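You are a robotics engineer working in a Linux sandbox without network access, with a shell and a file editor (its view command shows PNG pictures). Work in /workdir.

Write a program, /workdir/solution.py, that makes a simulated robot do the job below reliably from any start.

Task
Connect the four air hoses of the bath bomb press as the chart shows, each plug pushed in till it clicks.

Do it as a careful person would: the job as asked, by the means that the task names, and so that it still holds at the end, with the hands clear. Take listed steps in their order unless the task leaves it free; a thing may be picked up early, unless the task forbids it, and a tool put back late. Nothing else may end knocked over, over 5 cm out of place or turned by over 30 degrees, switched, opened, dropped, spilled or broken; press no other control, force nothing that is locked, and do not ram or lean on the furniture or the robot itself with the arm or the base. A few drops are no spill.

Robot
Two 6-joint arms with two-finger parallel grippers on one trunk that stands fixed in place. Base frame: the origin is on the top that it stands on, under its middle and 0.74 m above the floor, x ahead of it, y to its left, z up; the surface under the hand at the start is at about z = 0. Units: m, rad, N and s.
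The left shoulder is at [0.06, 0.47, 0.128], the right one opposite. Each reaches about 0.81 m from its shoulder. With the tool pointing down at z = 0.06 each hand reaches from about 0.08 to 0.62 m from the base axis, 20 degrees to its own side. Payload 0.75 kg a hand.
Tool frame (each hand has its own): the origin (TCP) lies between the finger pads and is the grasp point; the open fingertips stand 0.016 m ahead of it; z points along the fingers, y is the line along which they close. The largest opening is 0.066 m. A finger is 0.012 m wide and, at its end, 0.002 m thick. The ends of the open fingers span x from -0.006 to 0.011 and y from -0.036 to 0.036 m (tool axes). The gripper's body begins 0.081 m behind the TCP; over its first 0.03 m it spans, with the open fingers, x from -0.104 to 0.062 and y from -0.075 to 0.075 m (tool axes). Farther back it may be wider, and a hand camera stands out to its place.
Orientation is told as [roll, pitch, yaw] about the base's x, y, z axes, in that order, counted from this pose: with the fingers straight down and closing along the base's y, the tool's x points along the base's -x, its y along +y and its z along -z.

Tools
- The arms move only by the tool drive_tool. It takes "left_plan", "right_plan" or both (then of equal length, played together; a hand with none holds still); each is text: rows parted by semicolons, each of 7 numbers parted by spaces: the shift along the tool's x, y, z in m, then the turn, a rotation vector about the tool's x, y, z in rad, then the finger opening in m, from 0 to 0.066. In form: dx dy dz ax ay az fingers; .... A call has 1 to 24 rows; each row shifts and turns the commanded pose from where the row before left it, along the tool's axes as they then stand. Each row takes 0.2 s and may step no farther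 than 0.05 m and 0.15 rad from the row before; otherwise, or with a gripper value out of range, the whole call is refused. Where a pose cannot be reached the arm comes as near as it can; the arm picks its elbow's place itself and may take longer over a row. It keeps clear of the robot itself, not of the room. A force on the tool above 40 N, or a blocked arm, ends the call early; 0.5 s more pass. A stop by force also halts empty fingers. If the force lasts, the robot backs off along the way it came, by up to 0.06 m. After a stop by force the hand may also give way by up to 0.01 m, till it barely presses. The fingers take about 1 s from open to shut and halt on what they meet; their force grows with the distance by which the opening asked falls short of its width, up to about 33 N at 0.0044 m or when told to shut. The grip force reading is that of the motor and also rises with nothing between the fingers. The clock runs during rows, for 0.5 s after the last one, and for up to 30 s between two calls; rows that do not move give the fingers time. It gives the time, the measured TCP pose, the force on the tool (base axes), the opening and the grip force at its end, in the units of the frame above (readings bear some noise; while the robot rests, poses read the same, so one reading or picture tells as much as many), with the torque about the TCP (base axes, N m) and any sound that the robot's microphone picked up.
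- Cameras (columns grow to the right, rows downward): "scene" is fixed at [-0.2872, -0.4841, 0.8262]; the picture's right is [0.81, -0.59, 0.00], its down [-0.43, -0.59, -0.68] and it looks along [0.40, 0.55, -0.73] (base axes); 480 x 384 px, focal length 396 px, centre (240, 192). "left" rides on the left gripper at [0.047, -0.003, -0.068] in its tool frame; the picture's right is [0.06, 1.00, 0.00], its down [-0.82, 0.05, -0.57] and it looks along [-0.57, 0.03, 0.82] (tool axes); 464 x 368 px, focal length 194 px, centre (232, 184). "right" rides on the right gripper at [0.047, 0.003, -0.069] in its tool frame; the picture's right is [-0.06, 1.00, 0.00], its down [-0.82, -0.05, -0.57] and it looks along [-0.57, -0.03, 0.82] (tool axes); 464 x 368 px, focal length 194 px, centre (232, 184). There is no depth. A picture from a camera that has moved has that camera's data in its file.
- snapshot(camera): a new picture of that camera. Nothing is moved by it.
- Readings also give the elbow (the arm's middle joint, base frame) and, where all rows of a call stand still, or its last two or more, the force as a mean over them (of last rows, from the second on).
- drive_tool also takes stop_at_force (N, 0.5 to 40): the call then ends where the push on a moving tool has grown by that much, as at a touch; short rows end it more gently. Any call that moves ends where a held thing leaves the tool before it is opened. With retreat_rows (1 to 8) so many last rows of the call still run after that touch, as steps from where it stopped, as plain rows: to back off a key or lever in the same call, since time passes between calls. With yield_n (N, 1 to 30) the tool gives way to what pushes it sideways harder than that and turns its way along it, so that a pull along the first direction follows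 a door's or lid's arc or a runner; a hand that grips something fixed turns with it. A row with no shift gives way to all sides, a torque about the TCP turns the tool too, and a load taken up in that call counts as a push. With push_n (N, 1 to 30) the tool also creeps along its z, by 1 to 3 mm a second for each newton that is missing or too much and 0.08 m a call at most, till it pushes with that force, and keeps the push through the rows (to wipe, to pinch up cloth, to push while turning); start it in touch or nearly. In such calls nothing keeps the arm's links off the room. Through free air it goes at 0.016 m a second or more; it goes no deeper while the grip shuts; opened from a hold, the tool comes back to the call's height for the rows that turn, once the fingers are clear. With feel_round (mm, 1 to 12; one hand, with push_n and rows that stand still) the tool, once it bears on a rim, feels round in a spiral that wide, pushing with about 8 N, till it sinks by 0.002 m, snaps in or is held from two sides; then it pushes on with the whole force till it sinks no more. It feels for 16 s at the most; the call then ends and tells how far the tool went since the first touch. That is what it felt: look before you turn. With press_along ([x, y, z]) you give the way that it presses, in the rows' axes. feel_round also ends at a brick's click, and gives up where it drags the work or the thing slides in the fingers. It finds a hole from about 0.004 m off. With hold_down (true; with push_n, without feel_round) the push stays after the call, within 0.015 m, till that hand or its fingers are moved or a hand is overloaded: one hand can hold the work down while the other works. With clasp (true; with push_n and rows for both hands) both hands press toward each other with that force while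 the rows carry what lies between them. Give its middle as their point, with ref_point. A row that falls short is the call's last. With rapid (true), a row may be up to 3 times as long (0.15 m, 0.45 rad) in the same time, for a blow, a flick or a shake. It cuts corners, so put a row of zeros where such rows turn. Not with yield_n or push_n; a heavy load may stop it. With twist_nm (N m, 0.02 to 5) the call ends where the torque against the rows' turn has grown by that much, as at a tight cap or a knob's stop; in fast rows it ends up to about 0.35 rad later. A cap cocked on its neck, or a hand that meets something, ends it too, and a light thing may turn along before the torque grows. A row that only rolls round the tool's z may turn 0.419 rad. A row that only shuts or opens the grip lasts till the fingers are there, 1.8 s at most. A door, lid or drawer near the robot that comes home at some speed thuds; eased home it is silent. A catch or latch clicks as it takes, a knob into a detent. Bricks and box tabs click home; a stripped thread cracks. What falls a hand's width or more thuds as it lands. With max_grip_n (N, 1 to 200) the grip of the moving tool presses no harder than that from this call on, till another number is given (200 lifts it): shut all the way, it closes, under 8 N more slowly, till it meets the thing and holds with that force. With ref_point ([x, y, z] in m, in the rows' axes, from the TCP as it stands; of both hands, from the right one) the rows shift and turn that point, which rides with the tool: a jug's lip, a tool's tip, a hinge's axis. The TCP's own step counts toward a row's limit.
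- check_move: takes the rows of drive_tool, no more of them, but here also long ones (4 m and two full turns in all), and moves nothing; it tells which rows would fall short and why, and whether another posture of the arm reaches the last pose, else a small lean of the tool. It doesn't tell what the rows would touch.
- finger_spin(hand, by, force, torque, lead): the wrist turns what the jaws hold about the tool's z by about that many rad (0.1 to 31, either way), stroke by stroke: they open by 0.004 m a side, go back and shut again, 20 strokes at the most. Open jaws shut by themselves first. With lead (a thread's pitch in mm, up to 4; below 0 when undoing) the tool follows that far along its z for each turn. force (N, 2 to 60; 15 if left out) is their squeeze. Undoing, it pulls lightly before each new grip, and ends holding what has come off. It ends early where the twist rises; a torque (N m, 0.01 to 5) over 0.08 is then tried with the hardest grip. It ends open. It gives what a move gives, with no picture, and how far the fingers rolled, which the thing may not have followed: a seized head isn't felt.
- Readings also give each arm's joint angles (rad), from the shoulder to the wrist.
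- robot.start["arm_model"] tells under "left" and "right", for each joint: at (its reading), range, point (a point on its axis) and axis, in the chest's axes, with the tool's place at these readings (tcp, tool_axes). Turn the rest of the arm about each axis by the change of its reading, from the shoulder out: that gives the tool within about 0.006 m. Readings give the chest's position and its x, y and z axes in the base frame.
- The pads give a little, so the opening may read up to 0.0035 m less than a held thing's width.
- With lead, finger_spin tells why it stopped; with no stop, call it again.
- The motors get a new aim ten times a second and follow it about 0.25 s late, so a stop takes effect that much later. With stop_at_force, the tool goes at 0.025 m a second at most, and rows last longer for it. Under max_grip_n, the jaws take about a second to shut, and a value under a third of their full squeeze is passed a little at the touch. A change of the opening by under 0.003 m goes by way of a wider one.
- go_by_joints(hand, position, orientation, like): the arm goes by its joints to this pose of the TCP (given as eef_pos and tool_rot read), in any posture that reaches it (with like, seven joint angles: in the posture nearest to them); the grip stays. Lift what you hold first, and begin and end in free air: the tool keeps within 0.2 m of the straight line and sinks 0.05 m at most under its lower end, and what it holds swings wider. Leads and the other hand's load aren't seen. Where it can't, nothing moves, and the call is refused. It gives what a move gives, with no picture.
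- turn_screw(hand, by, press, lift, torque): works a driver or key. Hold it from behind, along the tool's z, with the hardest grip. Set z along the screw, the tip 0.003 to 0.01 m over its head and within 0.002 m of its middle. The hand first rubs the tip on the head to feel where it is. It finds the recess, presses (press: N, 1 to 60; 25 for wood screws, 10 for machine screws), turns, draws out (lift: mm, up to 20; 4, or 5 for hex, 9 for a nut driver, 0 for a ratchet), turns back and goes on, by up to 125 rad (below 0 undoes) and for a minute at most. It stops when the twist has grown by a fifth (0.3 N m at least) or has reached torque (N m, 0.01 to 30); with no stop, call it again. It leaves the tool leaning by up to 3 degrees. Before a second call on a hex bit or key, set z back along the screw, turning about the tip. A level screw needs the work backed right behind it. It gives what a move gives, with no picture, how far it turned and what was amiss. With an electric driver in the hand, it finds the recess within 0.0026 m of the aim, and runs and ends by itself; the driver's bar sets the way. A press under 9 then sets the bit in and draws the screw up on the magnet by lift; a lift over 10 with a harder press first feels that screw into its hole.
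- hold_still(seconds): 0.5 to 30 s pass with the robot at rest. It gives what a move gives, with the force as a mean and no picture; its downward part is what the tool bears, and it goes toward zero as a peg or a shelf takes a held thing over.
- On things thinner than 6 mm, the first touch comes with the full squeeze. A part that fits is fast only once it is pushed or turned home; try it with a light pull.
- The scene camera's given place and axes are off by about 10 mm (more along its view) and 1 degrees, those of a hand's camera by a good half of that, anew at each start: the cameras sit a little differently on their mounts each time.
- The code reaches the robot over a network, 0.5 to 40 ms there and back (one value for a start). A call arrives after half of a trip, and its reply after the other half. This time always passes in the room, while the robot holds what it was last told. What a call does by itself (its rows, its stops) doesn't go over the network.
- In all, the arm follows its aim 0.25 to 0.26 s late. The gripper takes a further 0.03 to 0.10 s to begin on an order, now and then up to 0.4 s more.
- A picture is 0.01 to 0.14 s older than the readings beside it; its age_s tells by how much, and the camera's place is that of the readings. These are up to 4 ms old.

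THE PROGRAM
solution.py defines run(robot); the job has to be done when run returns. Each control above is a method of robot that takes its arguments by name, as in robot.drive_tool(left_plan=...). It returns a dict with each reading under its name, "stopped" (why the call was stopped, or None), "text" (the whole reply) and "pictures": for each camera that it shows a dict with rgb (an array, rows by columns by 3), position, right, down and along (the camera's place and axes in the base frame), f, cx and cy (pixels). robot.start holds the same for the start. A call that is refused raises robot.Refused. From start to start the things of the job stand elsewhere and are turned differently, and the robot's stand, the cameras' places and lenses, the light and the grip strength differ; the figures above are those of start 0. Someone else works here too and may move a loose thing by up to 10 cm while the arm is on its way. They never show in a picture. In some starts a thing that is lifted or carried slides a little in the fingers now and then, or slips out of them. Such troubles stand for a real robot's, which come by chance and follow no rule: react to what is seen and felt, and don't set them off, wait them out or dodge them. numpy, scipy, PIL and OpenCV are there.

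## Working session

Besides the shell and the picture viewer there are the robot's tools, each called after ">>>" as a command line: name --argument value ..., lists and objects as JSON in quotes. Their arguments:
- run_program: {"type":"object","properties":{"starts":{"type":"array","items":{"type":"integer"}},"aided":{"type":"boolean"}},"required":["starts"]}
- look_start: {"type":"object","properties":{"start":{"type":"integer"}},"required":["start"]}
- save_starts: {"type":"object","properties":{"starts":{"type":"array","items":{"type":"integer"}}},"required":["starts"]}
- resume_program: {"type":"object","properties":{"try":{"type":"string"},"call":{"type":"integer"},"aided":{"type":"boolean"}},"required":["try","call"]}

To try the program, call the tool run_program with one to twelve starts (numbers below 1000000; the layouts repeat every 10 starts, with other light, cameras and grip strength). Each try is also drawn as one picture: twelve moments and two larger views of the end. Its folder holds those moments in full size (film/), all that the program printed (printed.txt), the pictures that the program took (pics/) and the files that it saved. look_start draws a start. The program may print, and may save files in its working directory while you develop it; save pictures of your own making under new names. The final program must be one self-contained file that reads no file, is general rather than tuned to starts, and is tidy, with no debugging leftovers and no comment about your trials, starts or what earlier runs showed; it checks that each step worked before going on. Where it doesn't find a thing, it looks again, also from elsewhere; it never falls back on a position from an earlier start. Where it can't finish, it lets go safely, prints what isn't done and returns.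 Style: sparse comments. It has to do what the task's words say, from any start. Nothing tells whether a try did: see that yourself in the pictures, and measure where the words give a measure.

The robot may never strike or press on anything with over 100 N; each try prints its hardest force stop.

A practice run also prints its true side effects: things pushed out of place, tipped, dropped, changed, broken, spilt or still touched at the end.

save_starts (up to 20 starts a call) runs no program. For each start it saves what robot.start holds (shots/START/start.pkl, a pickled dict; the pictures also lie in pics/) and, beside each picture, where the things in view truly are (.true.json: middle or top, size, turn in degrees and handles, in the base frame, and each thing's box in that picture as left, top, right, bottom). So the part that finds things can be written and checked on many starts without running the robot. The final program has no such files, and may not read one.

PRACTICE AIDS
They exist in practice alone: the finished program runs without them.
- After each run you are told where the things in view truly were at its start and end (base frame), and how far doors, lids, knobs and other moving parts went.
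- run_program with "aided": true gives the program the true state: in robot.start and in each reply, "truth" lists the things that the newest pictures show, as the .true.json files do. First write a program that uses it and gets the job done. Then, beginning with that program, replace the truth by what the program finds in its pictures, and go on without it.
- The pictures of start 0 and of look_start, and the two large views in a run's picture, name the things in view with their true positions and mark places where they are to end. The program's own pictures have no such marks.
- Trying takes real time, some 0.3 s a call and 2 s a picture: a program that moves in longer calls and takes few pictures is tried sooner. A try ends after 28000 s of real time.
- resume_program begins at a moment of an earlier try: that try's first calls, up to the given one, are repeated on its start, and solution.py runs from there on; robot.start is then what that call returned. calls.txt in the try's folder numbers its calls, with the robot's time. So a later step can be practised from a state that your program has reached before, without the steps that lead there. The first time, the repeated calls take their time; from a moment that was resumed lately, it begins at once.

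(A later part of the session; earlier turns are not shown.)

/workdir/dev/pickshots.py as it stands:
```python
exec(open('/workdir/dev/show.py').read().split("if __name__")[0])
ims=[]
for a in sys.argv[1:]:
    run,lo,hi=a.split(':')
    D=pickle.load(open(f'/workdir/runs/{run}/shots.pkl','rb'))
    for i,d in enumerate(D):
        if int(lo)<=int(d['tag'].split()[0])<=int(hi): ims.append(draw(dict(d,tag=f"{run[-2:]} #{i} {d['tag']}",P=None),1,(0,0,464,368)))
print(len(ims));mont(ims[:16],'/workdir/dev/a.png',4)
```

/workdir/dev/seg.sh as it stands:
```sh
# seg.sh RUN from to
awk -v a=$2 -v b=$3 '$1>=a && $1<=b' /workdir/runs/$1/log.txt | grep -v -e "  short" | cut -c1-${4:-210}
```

```bash
cd /workdir; bash dev/seg.sh 021_start10 30 62 190 | grep -v -e creep | head -14; bash dev/seg.sh 021_start10 228 262 150 | grep -v "fit #" | cut -c1-150 | head -50; bash dev/seg.sh 021_start10 620 677 150 | grep -v -e bear -e creep -e "checked . True"| head -30; bash dev/seg.sh 021_start19 141 160 130 | grep -e guarded -e pinned -e "pick " -e take;  python3 dev/pickshots.py 021_start10:35:50 021_start10:210:210 021_start10:232:260 021_start10:470:470 021_start19:141:153
```

```text
31 press (269.8 11.3 0.0 y2 p0.0) [array([ 0.7,  0.1, -0.2, -0.5, -0. , -4.8]), array([ 0. ,  0.3,  0.2, -1.2,  1.2,  6.8])] [array([-0. , -0.2, -0.8]), array([-1.1,  0.1, -1.3])] {'black': 
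44 find #17 black ['0.93(117.0 39.0 7.4 y90 p0.0)', '0.83(76.5 39.0 7.4 y90 p0.0)'] [(78, 42, 7, 91, 90), (119, 42, 7, 90, 90)]
44   pinned None 10 (117.0 39.0 7.4 y90 p0.0)
44   pinned None 9 (76.5 39.0 7.4 y90 p0.0)
52 choose ('left', '(117.0 39.0 7.4 y90 p0.0)', 20, 1)
52 take left (117.0 39.0 7.4 y90 p0.0) 20 25 plug 6.2
55   fit #18 (118.3 41.1 8.2 y84 p-0.8) 0.38 [(78, 42, 7, 91, 90), (119, 42, 7, 90, 90)]
55   room 0.73 [-3.  0.] 37.3
55 pick None 0.03 [ 0.2 -1.6  2.6]
60 find #19 black ['0.88(76.5 40.5 7.4 y90 p0.0)', '0.95(117.0 39.0 7.4 y90 p0.0)'] [(78, 42, 7, 91, 90), (119, 42, 7, 90, 90)]
60   pinned None 11 (76.5 40.5 7.4 y90 p0.0)
60   pinned None 13 (117.0 39.0 7.4 y90 p0.0)
228     creep [-0.4 -0.2  1.1 -0.3 -0.2  0.1] [-1.3  0.4 -4.6]
229     creep [-0.3  0.1  0.3 -0.1  0.3 -0.2] [-3.8  4.6  0. ]
229   at mouth [-3.3  0.   0.3 -0.1  0.3 -0.2]
230     creep [ 0.5  0.2 -0.1  0.1 -0.1  0. ] [-2.8  4.5 -0.1]
231     bear [ 3.4 -0.  -0.4  0.2 -0.  -0.3] [-4.5  4.8 -1.9]
232     bear [ 4.7 -0.1 -0.6  0.3 -0.1 -0.3] [-4.4  3.7 -0.9]
233     bear [ 5.5 -0.1 -0.4  0.2 -0.  -0.1] [-6.  -0.4 -6.5]
234     bear [ 6.4 -0.2  0.2  0.   0.2  0.3] [-8.8  4.1 -4.4]
235     bear [ 8.3 -0.5  0.2 -0.2  0.2  0.6] [-10.3  -2.4  -3.6]
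236     bear [ 9.3 -0.1 -0.1 -0.1  0.2  0.2] [-12.7   0.2  -3.1]
237     bear [ 9.8  0.  -0.1  0.   0.2 -0. ] [-16.6   0.1  -4.1]
238     bear [10.1 -0.1 -0.  -0.   0.2 -0.1] [-17.1  -1.7  -3. ]
239     bear [10.8  0.1 -0.  -0.1  0.  -0.1] [-17.6  -4.1  -3.5]
240     bear [11.8  0.2  0.1 -0.1 -0.1 -0.2] [-18.8  -4.5  -5.9]
241     bear [12.5  0.5 -0.   0.1 -0.1 -0.4] [-22.4  -3.3 -10.6]
242     bear [13.5  0.6  0.2 -0.  -0.1 -0.3] [-22.1  -3.6 -10.1]
243   pushed False
244     guarded 19 250.3 [[0.2, -0.9, -1.5]]
244 STOPPED stopped in row 1 (left hand): the force on the tool changed by as much as was asked; the commanded pose now lies on the row's line, as far
244 PRINT black plug for compressor OUT: stopped in row 1 (left hand): the force on the tool changed by as much as was asked; the commanded pose now l
245     guarded 19 251.6 [[0.3, -0.3, -3.1]]
245 STOPPED stopped in row 1 (left hand): the force on the tool changed by as much as was asked; the commanded pose now lies on the row's line, as far
245 PRINT black stuck: stopped in row 1 (left hand): the force on the tool changed by as much as was asked; the commanded pose now lies on the row's l
621   pushed True
621 insert True
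621 PRINT blue plug clicked into valve B
627   fit #125 (248.7 235.7 45.4 y2 p0.4) 0.68 [(249, 238, 45, -177, 89), (255, 148, 45, 3, 90)]
627   fit #125 (248.6 235.7 45.4 y2 p0.4) 0.68 [(249, 238, 45, -177, 89), (255, 148, 45, 3, 90)]
632     guarded 19 697.1 [[2.8, -6.4, -3.1]]
633     guarded 18 701.7 [[1.0, -1.5, 4.0]]
635   fit #126 (x3.1 y0.1 z14.6 tilt31.1 yaw0.1) from (x2.5 y0.0 z13.9 tilt31.5 yaw-0.0) (216.3 234.8 41.2 y2 p0.5) 0.93 [(217, 236, 43, -176, 89), (2
635   port [ 1.2  0.1 -0.8]
635   held (x3.1 y0.1 z14.6 tilt31.1 yaw0.1) 
638   at mouth [-2.6 -0.2  0.4  0.1  0.2 -0.3]
649 HEARD snap
652   pushed True
652 insert True
652 PRINT black plug clicked into compressor OUT
657   fit #127 (252.9 145.9 44.9 y2 p-1.1) 0.68 [(251, 238, 46, -176, 88), (255, 148, 45, 3, 90)]
657   fit #127 (252.9 145.9 44.9 y2 p-1.1) 0.68 [(251, 238, 46, -176, 88), (255, 148, 45, 3, 90)]
660   fit #128 (253.6 95.6 44.7 y2 p-2.7) 0.88 [(257, 98, 45, 107, 91), (260, 18, 45, 3, 90)]
660   fit #128 (253.6 95.6 44.7 y2 p-2.9) 0.90 [(257, 98, 45, 107, 91), (260, 18, 45, 3, 90)]
663   fit #129 (255.3 15.9 44.7 y2 p-2.6) 0.90 [(257, 98, 45, 107, 91), (260, 18, 45, 3, 90)]
663   fit #129 (255.3 15.9 44.7 y2 p-2.8) 0.90 [(257, 98, 45, 107, 91), (260, 18, 45, 3, 90)]
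666   fit #130 (257.9 -28.8 44.9 y2 p-1.2) 0.83 [(263, -27, 45, 2, 90), (269, -207, 45, 3, 90)]
666   fit #130 (257.8 -28.8 44.9 y2 p-1.1) 0.83 [(263, -27, 45, 2, 90), (269, -207, 45, 3, 90)]
669   fit #131 (258.5 -73.5 45.0 y1 p-0.8) 0.64 [(265, -72, 45, 2, 89), (268, -152, 45, 2, 90)]
669   fit #131 (258.1 -73.5 45.0 y1 p-0.8) 0.60 [(265, -72, 45, 2, 89), (268, -152, 45, 2, 90)]
673   fit #132 (260.4 -154.1 45.0 y2 p-0.5) 0.64 [(265, -72, 45, 2, 89), (268, -152, 45, 2, 90)]
673   fit #132 (260.3 -154.1 45.1 y2 p-0.5) 0.60 [(265, -72, 45, 2, 89), (268, -152, 45, 2, 90)]
676   fit #133 (263.5 -209.1 45.0 y2 p-2.2) 0.89 [(263, -27, 45, 2, 90), (269, -207, 45, 3, 90)]
676   fit #133 (263.4 -209.1 44.9 y2 p-2.5) 0.89 [(263, -27, 45, 2, 90), (269, -207, 45, 3, 90)]
677 PRINT All four hoses are connected.
141   pinned None 23 (210.0 81.0 7.4 y30 p0.0)
143 take left (210.0 81.0 7.4 y30 p0.0) -20 25 plug 2.8
153 pick (x5.5 y0.0 z15.3 tilt24.1 yaw0.0) 0.014 [0.6 2.  6.7]
154     guarded 18 210.2 [[2.3, 4.2, -4.3]]
155     guarded 18 215.3 [[-0.4, -1.1, 3.5]]
13
```

View /workdir/dev/a.png

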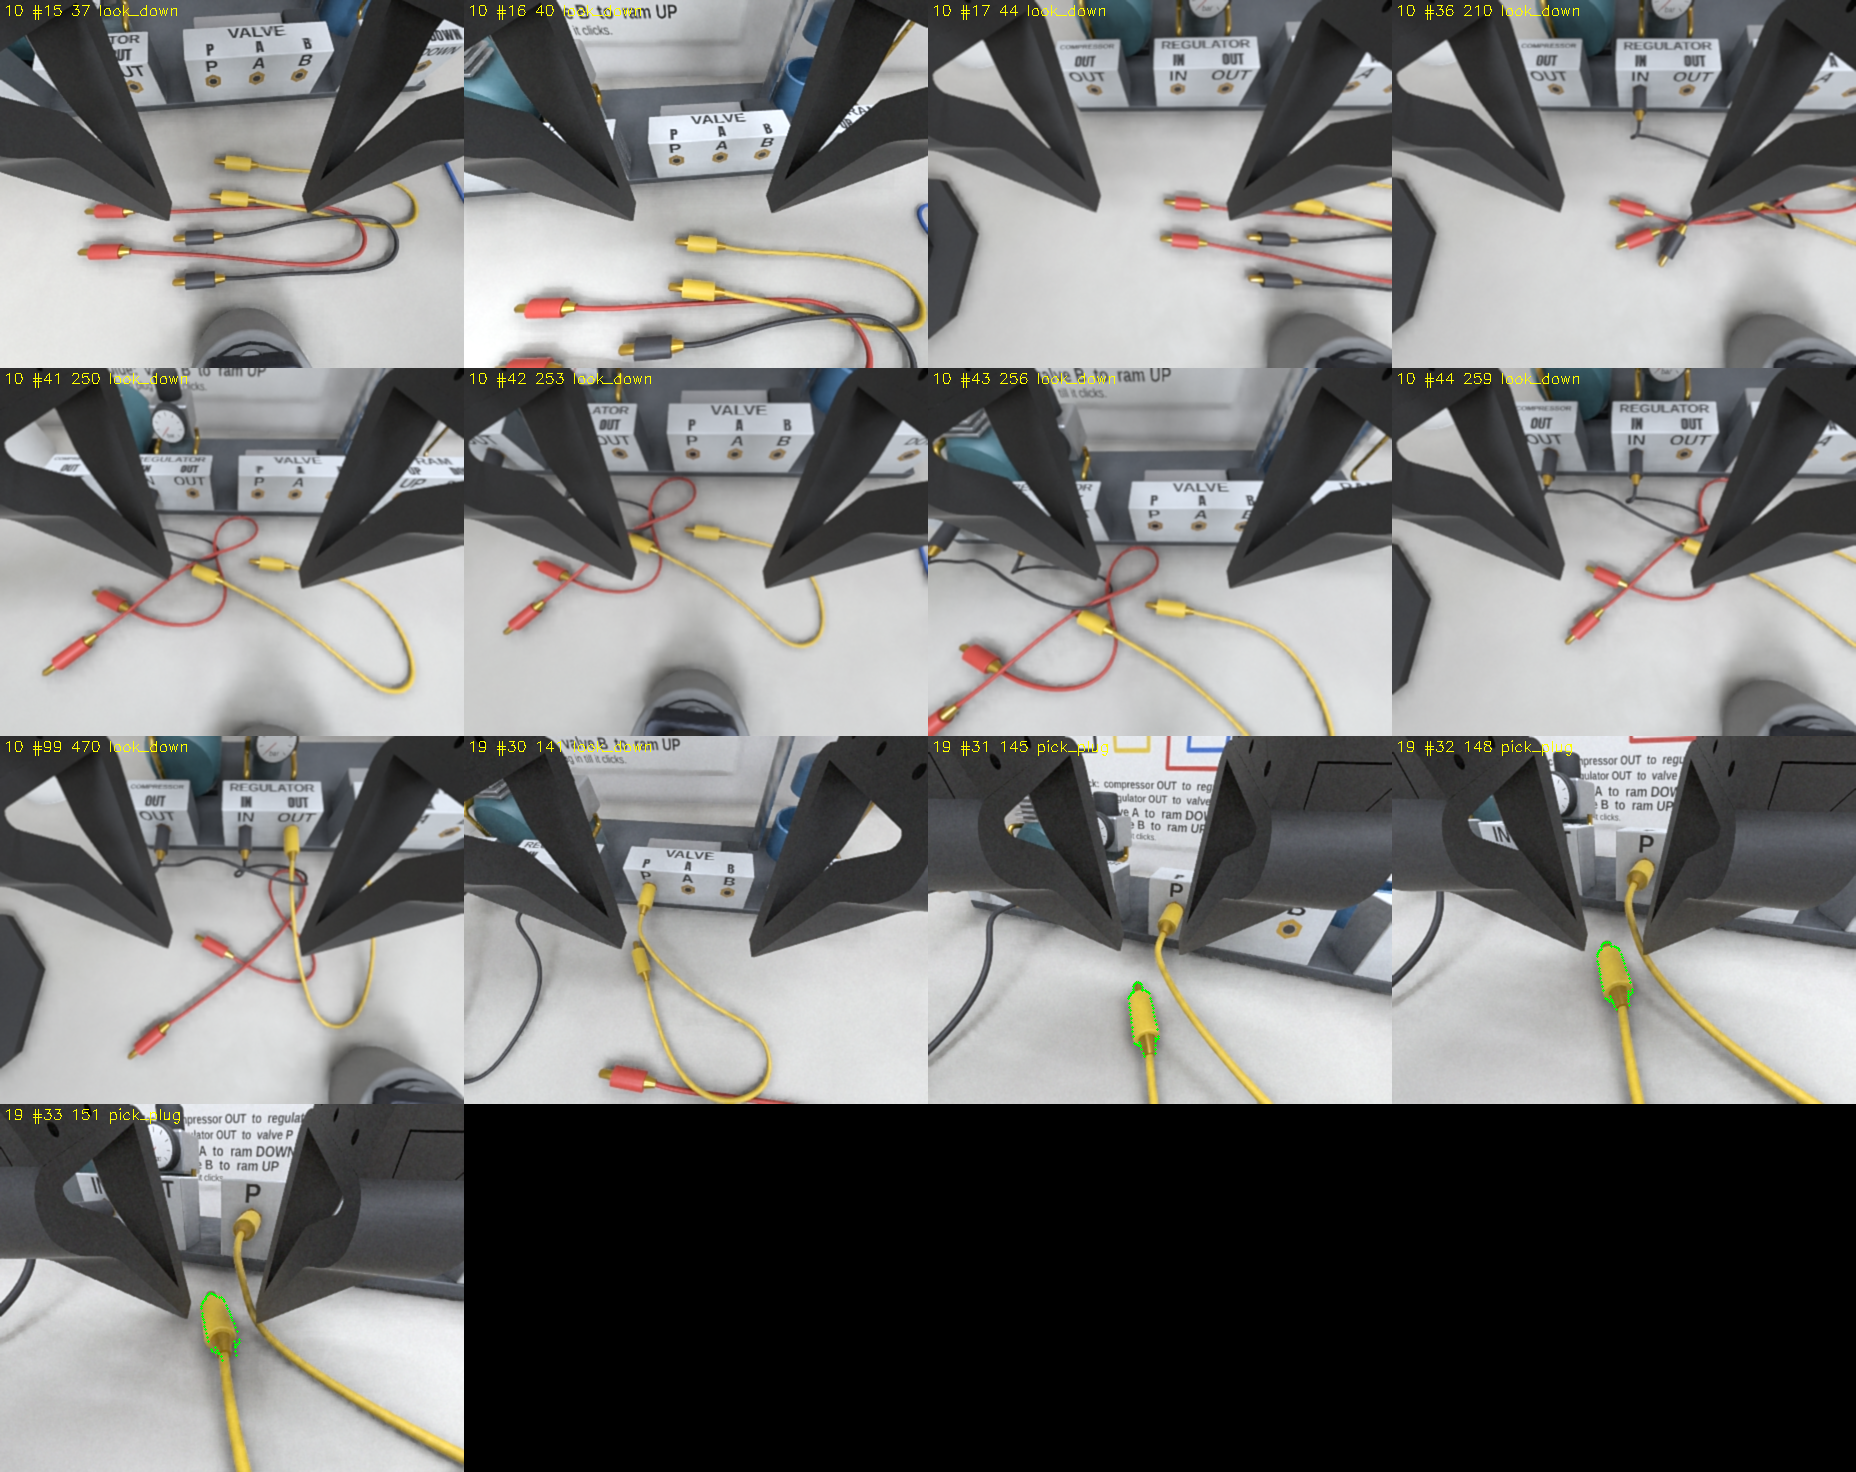

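```bash
cd /workdir; wc -l src/*.py; cat src/a_base.py src/b_see.py
```

```text
  169 src/a_base.py
  240 src/b_see.py
  217 src/c_plug.py
  167 src/d_arm.py
  593 src/e_job.py
 1386 total
"""Connects the four air hoses of the bath bomb press, guided by the hand cameras."""
import itertools
from collections import namedtuple
from contextlib import suppress
from functools import cached_property

import cv2
import numpy as np
from scipy.ndimage import map_coordinates
from scipy.spatial.transform import Rotation

DEG = np.pi / 180
HANDS = ("left", "right")

# Press frame: origin on the table under the port faces, x into the faces, y to the left.
PORT_NAMES = ("compressor OUT", "regulator IN", "regulator OUT", "valve P", "valve A", "valve B",
              "ram UP", "ram DOWN")
PORTS = np.array([[0, y, 0.0455] for y in (0.225, 0.135, 0.085, 0.005, -0.040, -0.085, -0.165, -0.220)])
BLOCKS = ((0.256, 0.194), (0.159, 0.061), (0.029, -0.109), (-0.141, -0.244))
BLOCK_FOOT, BLOCK_TOP = 0.0155, 0.072
HOLE_R, NUT_R = 0.0038, 0.0080
CHART = {"black": (0, 1), "yellow": (2, 3), "red": (4, 7), "blue": (5, 6)}
HOSE_LENGTH = {"black": 0.36, "yellow": 0.36, "red": 0.5, "blue": 0.36}

# Plug frame: origin in the middle of the barrel, x toward the tip.
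BARREL_R, BARREL_END = 0.0074, 0.014
NIPPLE_R, TIP = 0.0035, 0.026
CONE_R, TAIL_R, TAIL = 0.0049, 0.0028, -0.024
HOSE_R, HOME_DEPTH = 0.003, TIP - BARREL_END
PLUG_TOP = np.array([[x, y * (abs(x) < 0.012), 0.005 if abs(x) < 0.012 else 0.001]
                     for x in np.arange(-0.03, 0.024, 0.0025) for y in (-0.0035, 0, 0.0035)])
HOSE_TOP = np.linspace([-0.005, 0, 0], [0.005, 0, 0], 6)

# Outline of a shut finger as its hand's camera sees it, in the tool frame.
FINGER = np.array([[0.0161, 0.0177, -0.020], [0.0092, 0.0002, 0.0165],
                   [-0.0008, -0.0001, 0.0158], [-0.0176, 0.0046, -0.030]])
OPEN = 0.066

Sighting = namedtuple("Sighting", "score pose shot")


def unit(v):
    v = np.asarray(v, float)
    return v / np.maximum(np.linalg.norm(v, axis=-1, keepdims=True), 1e-12)


def turn(vector):
    return cv2.Rodrigues(np.asarray(vector, float))[0]


def turn_vector(rot):
    return Rotation.from_matrix(rot).as_rotvec()


def frame(rot=None, at=(0, 0, 0)):
    m = np.eye(4)
    if rot is not None:
        m[:3, :3] = rot
    m[:3, 3] = at
    return m


def nudge(six):
    return frame(turn(six[3:]), six[:3])


def inverse(m):
    return frame(m[:3, :3].T, -m[:3, :3].T @ m[:3, 3])


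def place(m, points):
    return np.asarray(points, float) @ m[:3, :3].T + m[:3, 3]


def shifted(m, by):
    return frame(m[:3, :3], m[:3, 3] + by)


def swung(m, degrees):
    return m @ frame(turn([0, 0, degrees * DEG]))


def distance(a, b):
    return np.linalg.norm(a[:3, 3] - b[:3, 3])


def difference(a, b):
    return np.r_[a[:3, 3] - b[:3, 3], turn_vector(a[:3, :3] @ b[:3, :3].T)]


def squared_up(rot):
    u, _, v = np.linalg.svd(rot)
    return u @ v


def tool_rot(roll, pitch, yaw):
    return Rotation.from_euler("xyz", [roll, pitch, yaw]).as_matrix() * [-1, 1, -1]


def tool_pose(at, yaw, tilt):
    """Fingers down, then raised by tilt toward the heading yaw (degrees)."""
    return frame(tool_rot(0, -tilt * DEG, yaw * DEG), at)


def heading(pose):
    return np.arctan2(-pose[0, 1], pose[1, 1])


def wrapped(angle):
    return (angle + np.pi) % (2 * np.pi) - np.pi


def axis_frame(at, axis):
    x = unit(axis)
    y = unit(np.cross([1e-6, 0, 1], x))
    return frame(np.c_[x, y, np.cross(x, y)], at)


def robust_fit(residuals, x, spread, mean=0.0, steps=4, scale=1.0):
    """Gauss-Newton with Cauchy weights and a Gaussian prior on x."""
    x, spread = np.array(x, float), np.asarray(spread, float)
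    for _ in range(steps):
        r = residuals(x)
        jac = np.array([residuals(x + d) - r for d in np.eye(len(x)) * 1e-6]).T / 1e-6
        w = 1 / (1 + (r / scale) ** 2)
        x -= np.linalg.solve(jac.T @ (jac * w[:, None]) + np.diag(spread ** -2),
                             jac.T @ (w * r) + (x - mean) / spread ** 2)
    return x


class Chain:
    """Kinematics of one arm."""
    JOINTS = [0, 1, 3, 4, 5, 6]

    def __init__(self, start, hand):
        model, chest = start["arm_model"][hand], np.array(start["chest position"])
        self.at = np.array(model["at"])[self.JOINTS]
        self.points = np.array(model["point"])[self.JOINTS] + chest
        self.axes = unit(np.array(model["axis"])[self.JOINTS])
        self.limits = np.array(model["range"])[self.JOINTS]
        self.tool = frame(squared_up(np.array(model["tool_axes"]).T), model["tcp"] + chest)

    def links(self, q):
        rot, at, axes, points = np.eye(3), np.zeros(3), [], []
        for axis, point, angle in zip(self.axes, self.points, q - self.at):
            axes.append(rot @ axis)
            points.append(rot @ point + at)
            rot = rot @ turn(axis * angle)
            at = points[-1] - rot @ point
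        return frame(rot, at) @ self.tool, np.array(axes), np.array(points)

    def pose(self, q):
        return self.links(q)[0]

    def jacobian(self, q):
        pose, axes, points = self.links(q)
        return pose, np.vstack([np.cross(axes, pose[:3, 3] - points).T, axes.T])

    def solve(self, goal, q):
        """Joint angles near q that reach the goal, or None."""
        q = np.array(q, float)
        for _ in range(40):
            pose, jac = self.jacobian(q)
            miss = difference(goal, pose)
            if np.abs(miss).max() < 1e-5:
                return q
            step = np.linalg.solve(jac.T @ jac + 1e-5 * np.eye(6), jac.T @ miss)
            q += step * min(1, 0.4 / np.abs(step).max())
        return None


def sample(image, pixels):
    return map_coordinates(image, [pixels[..., 1], pixels[..., 0]], order=1, mode="nearest")


class Shot:
    """A hand camera's picture, white-balanced, with the arm's state."""

    def __init__(self, arm, picture, q, gap):
        self.arm, self.q, self.gap = arm, q, gap
        self.focal = picture["f"]
        self.centre = np.array([picture["cx"], picture["cy"]]) - 0.5
        rgb = picture["rgb"].astype(np.float32)
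        flat = cv2.GaussianBlur(rgb, (0, 0), 2)[::4, ::4].reshape(-1, 3)
        bright = flat[flat.sum(1) > 0.6 * np.percentile(flat.sum(1), 95)]
        self.rgb = cv2.GaussianBlur(rgb / np.median(bright, axis=0), (0, 0), 0.7)
        self.grey = self.rgb.mean(2)
        self.size = np.array(self.grey.shape[::-1])
        self.clutter = clutter(self)
        self.hide_fingers()

    @cached_property
    def hoses(self):
        return {colour: hose_mask(self, colour) for colour in CHART}

    def tool(self):
        return self.arm.true_pose(self.q)

    def camera(self):
        return self.tool() @ self.arm.mount

    def project(self, camera, points):
        p = (points - camera[:3, 3]) @ camera[:3, :3]
        return np.where(p[..., 2:] > 0.005, p[..., :2] / np.maximum(p[..., 2:], 0.005), 50) * self.focal + self.centre

    def rays(self, camera, pixels):
        flat = (np.asarray(pixels, float) - self.centre) / self.focal
        return unit(np.concatenate([flat, np.ones_like(flat[..., :1])], -1) @ camera[:3, :3].T)

    def hide_fingers(self):
        self.hidden = np.zeros(self.grey.shape, np.uint8)
        bulge = [[0.032, 0.060, -0.035], [0.020, 0.028, -0.022]]
        for side in (1, -1):
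            outline = (np.vstack([bulge, FINGER]) + [0, self.gap / 2, 0]) * [1, side, 1]
            px = self.project(self.arm.mount, outline)
            top = px[-1] + 9 * (px[-1] - px[-2])
            edge = self.centre[0] + side * 2000
            polygon = np.vstack([[edge, px[0, 1]], px, top, [edge, top[1]]])
            cv2.fillPoly(self.hidden, [polygon.round().astype(np.int32)], 1)
        self.hidden = cv2.dilate(self.hidden, np.ones((3, 3), np.uint8))

    def shows(self, pixels, despite_fingers=False):
        inside = ((pixels > 1) & (pixels < self.size - 2)).all(-1)
        at = np.clip(pixels.round().astype(int), 0, self.size - 1)
        return inside & (despite_fingers | (self.hidden[at[..., 1], at[..., 0]] == 0))

    def values(self, image, points, unseen):
        px = self.project(self.camera(), points)
        return np.where(self.shows(px), sample(image, px), unseen)

    def normals(self, camera, points, along, outward):
        px = self.project(camera, points)
        tangent = unit(self.project(camera, points + 1e-4 * along) - px)
        normal = tangent[:, ::-1] * [1, -1]
        side = ((self.project(camera, points + 1e-4 * outward) - px) * normal).sum(1)
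        return px, normal * np.where(side < 0, -1, 1)[:, None]

    def find_edges(self, image, pixels, normals, reach, least, despite_fingers=False):
        """Steepest rise of the image along each normal: whether there is one, and where."""
        steps = np.arange(-reach - 1, reach + 1.01, 0.25)
        line = pixels[:, None] + normals[:, None] * steps[:, None]
        profile = sample(image, line)
        rise = profile[:, 8:] - profile[:, :-8]
        shown = self.shows(line, despite_fingers)
        rise = np.where(shown[:, 8:] & shown[:, :-8], rise, -9)
        best = (rise * (1 - 0.3 * (steps[4:-4] / reach) ** 2)).argmax(1)
        rows, near = np.arange(len(pixels)), np.clip(best[:, None] + np.arange(-3, 4), 0, rise.shape[1] - 1)
        peak, around = rise[rows, best], rise[rows[:, None], near]
        weight = np.maximum(around - 0.8 * peak[:, None], 0) + 1e-9
        offset = (weight * steps[near + 4]).sum(1) / weight.sum(1)
        found = (peak > least) & (around.min(1) > -9) & (np.abs(offset) < reach - 0.3)
        return found, pixels + normals * offset[:, None]


def finger_samples(gap):
    points, along, outward = [], [], []
    for side, (k, count) in itertools.product((1, -1), enumerate((14, 5, 14))):
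        a, b = (FINGER[k:k + 2] + [0, gap / 2, 0]) * [1, side, 1]
        for t in np.linspace(0.12, 0.88, count):
            points.append(a + t * (b - a))
            along.append(b - a)
            outward.append([1, 0, 0] if k == 0 else [0, -side, 0])
    return np.array(points), np.array(along), np.array(outward, float)


def fit_mount(shots, told):
    """The camera's true place on its hand, from the outline of the fingers; None if not seen."""
    shot = shots[0]
    grey = np.mean([np.minimum(s.grey, 0.8) for s in shots], axis=0)
    soft = cv2.GaussianBlur(grey, (0, 0), 1.5)
    points, along, outward = finger_samples(shot.gap)
    normals = shot.normals(told, points, along, outward)[1]
    side = np.arange(-0.014, 0.0141, 0.001)
    grid = np.array(list(itertools.product(side, side, np.arange(-0.018, 0.0181, 0.002))))
    px = shot.project(np.eye(4), place(inverse(told), points)[None] - grid[:, None])
    score = (sample(soft, px + 3 * normals) - sample(soft, px - 3 * normals)).mean(1)
    x = np.r_[grid[score.argmax()], 0, 0, 0]
    for reach in (5, 3, 2):
        px, normals = shot.normals(told @ nudge(x), points, along, outward)
        found, seen = shot.find_edges(grey, px, normals, reach, 0.08, True)
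        x = robust_fit(lambda v: ((shot.project(told @ nudge(v), points) - seen) * normals).sum(1)[found] / 0.4,
                       x, [0.005] * 3 + [0.007] * 3, scale=reach)
    return told @ nudge(x) if found.mean() > 0.6 else None


def press_samples():
    """Points on the press's edges, with the edge's way, its bright side and its port (or -1)."""
    rows = []
    for left, right in BLOCKS:
        for y in np.arange(right + 0.005, left - 0.004, 0.006):
            rows.append([0, y, BLOCK_FOOT, 0, 1, 0, 0, 0, 1, -1])
        for (y, side), z in itertools.product(((left, -1), (right, 1)), np.arange(0.021, 0.063, 0.008)):
            if abs(y) < 0.24:
                rows.append([0, y, z, 0, 0, 1, 0, side, 0, -1])
    for k, port in enumerate(PORTS):
        for angle in np.arange(6) * 60 * DEG:
            out, along = np.array([[0, np.cos(angle), np.sin(angle)], [0, -np.sin(angle), np.cos(angle)]])
            for slide in (-0.002, 0.002):
                rows.append([*(port + NUT_R * out + slide * along), *along, *out, k])
    rows = np.array(rows)
    return rows[:, :3], rows[:, 3:6], rows[:, 6:9], rows[:, 9].astype(int)


EDGES, EDGE_WAY, EDGE_BRIGHT, EDGE_PORT = press_samples()


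def press_edges(shot, camera, reach):
    """Finds the press's edges near where a camera at this place in the press frame expects them."""
    px, normals = shot.normals(camera, EDGES, EDGE_WAY, EDGE_BRIGHT)
    view = camera[:3, 3] - EDGES
    facing = (unit(view)[:, 0] < -0.4) & (np.linalg.norm(view, axis=1) < 0.36) & shot.shows(px)
    found, seen = shot.find_edges(shot.rgb[..., 2], px, normals, reach, 0.07)
    inner = shot.rgb[..., 0] - shot.rgb[..., 2]
    found &= facing & ((EDGE_PORT < 0) | (sample(inner, seen - 1.2 * normals) > 0.07))
    return np.flatnonzero(found), seen[found], normals[found], facing


def edge_misses(shot, camera, edges):
    index, seen, normals, _ = edges
    return ((shot.project(camera, EDGES[index]) - seen) * normals).sum(1)


def find_nuts(shot):
    """Pixels of the ports' brass nuts: small brass blobs, darker in the middle, on a bright ground."""
    red, green, blue = shot.rgb.transpose(2, 0, 1)
    brass = ((red - blue) / (3 * shot.grey + 0.2) > 0.075) & (green > 0.55 * red) & (shot.hidden == 0)
    nuts = []
    for outline in cv2.findContours(brass.astype(np.uint8), cv2.RETR_EXTERNAL, cv2.CHAIN_APPROX_NONE)[0]:
        m = cv2.moments(outline)
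        if m["m00"] < 20 or m["m00"] < 0.85 * cv2.contourArea(cv2.convexHull(outline)):
            continue
        middle = np.array([m["m10"], m["m01"]]) / m["m00"]
        spokes = outline[:, 0] - middle
        ring = sample(red, middle + 0.7 * spokes)
        if sample(red, middle[None])[0] < 0.8 * np.percentile(ring, 25) and \
                np.median(sample(blue, middle + 1.4 * spokes)) > 0.35:
            nuts.append(middle)
    return np.array(nuts).reshape(-1, 2)


def press_frame(x, y, yaw):
    return frame(turn([0, 0, yaw]), [x, y, 0])


def match_nuts(shot):
    """Tells which port each nut is: (port numbers, pixels, press x, y and yaw), or None."""
    nuts, camera = find_nuts(shot), shot.camera()
    rays = shot.rays(camera, nuts)
    nuts, rays = nuts[rays[:, 2] < -0.1], rays[rays[:, 2] < -0.1]
    spots = (camera[:3, 3] + rays * (PORTS[0, 2] - camera[2, 3]) / rays[:, 2:])[:, :2]
    spread = np.r_[0.1, 0.2, 0.2, [0.006] * 3, [0.05] * 3]
    tried, results = set(), []
    for (a, b), (i, j) in itertools.product(itertools.permutations(range(len(nuts)), 2),
                                            itertools.combinations(range(len(PORTS)), 2)):
        way = (spots[a] - spots[b]) / (PORTS[i, 1] - PORTS[j, 1])
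        if not 0.65 < np.linalg.norm(way) < 1.5 or unit(way)[1] < 0.6:
            continue
        gaps = np.linalg.norm(spots[a] + np.outer(PORTS[:, 1] - PORTS[i, 1], way) - spots[:, None], axis=2)
        pairs = tuple((n, gaps[n].argmin()) for n in range(len(nuts)) if gaps[n].min() < 0.016)
        if len({p for _, p in pairs}) < max(3, len(pairs)) or pairs in tried:
            continue
        tried.add(pairs)
        seen, ports = nuts[[n for n, _ in pairs]], [p for _, p in pairs]
        guess = np.r_[spots[a] - PORTS[i, 1] * unit(way), np.arctan2(-way[0], way[1]), np.zeros(6)]

        def local(v):
            return inverse(press_frame(*v[:3])) @ camera @ nudge(v[3:])

        def misses(v):
            return (shot.project(local(v), PORTS[ports]) - seen).ravel() / 0.6

        x = robust_fit(misses, guess, spread, np.r_[guess[:2], np.zeros(7)], steps=6, scale=30)
        cost = (misses(x) ** 2).sum() + ((x / spread)[2:] ** 2).sum()
        edges = press_edges(shot, local(x), 5)
        support = (EDGE_PORT[edges[0]] < 0).sum() / max((edges[3] & (EDGE_PORT < 0)).sum(), 1)
        results.append((12 * len(ports) - cost + 20 * support, ports, seen, x[:3]))
    results.sort(key=lambda r: -r[0])
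    rivals = [r for r in results[1:] if np.linalg.norm(r[3][:2] - results[0][3][:2]) > 0.03]
    if not results or results[0][0] < 30 or (rivals and rivals[0][0] > results[0][0] - 8):
        return None
    return results[0][1:]


def calibrate(arms, shots, matches, press):
    """Fits the joints' zero errors and the press's place to the pictures; gives the press's frame."""
    each = np.r_[np.array([1.2, 0.7, 0.7, 3, 2, 4]) * DEG, [0.0007] * 3, [0.005] * 3]
    spread = np.r_[np.tile(each, len(arms)), 0.1, 0.1, 0.2]
    x = np.r_[np.concatenate([a.offsets for a in arms]), press[:2, 3], np.arctan2(press[1, 0], press[0, 0])]
    mean = np.r_[np.zeros(len(x) - 3), x[-3:]]

    def cameras(v):
        for k, arm in enumerate(arms):
            arm.offsets = v[12 * k:12 * k + 12].copy()
        back = inverse(press_frame(*v[-3:]))
        return [back @ s.camera() for s in shots]

    def nut_misses(v):
        return np.concatenate([(s.project(c, PORTS[m[0]]) - m[1]).ravel()
                               for s, c, m in zip(shots, cameras(v), matches) if m]) / 0.7

    if any(matches):
        x = robust_fit(nut_misses, x, spread, mean, scale=50)
        x = robust_fit(nut_misses, x, spread, mean, scale=3)
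    for reach in (5, 3, 2):
        edges = [press_edges(s, c, reach) for s, c in zip(shots, cameras(x))]
        x = robust_fit(lambda v: np.concatenate([edge_misses(*view) for view in zip(shots, cameras(v), edges)]),
                       x, spread, mean, steps=3, scale=reach / 3)
    cameras(x)
    return press_frame(*x[-3:])
```

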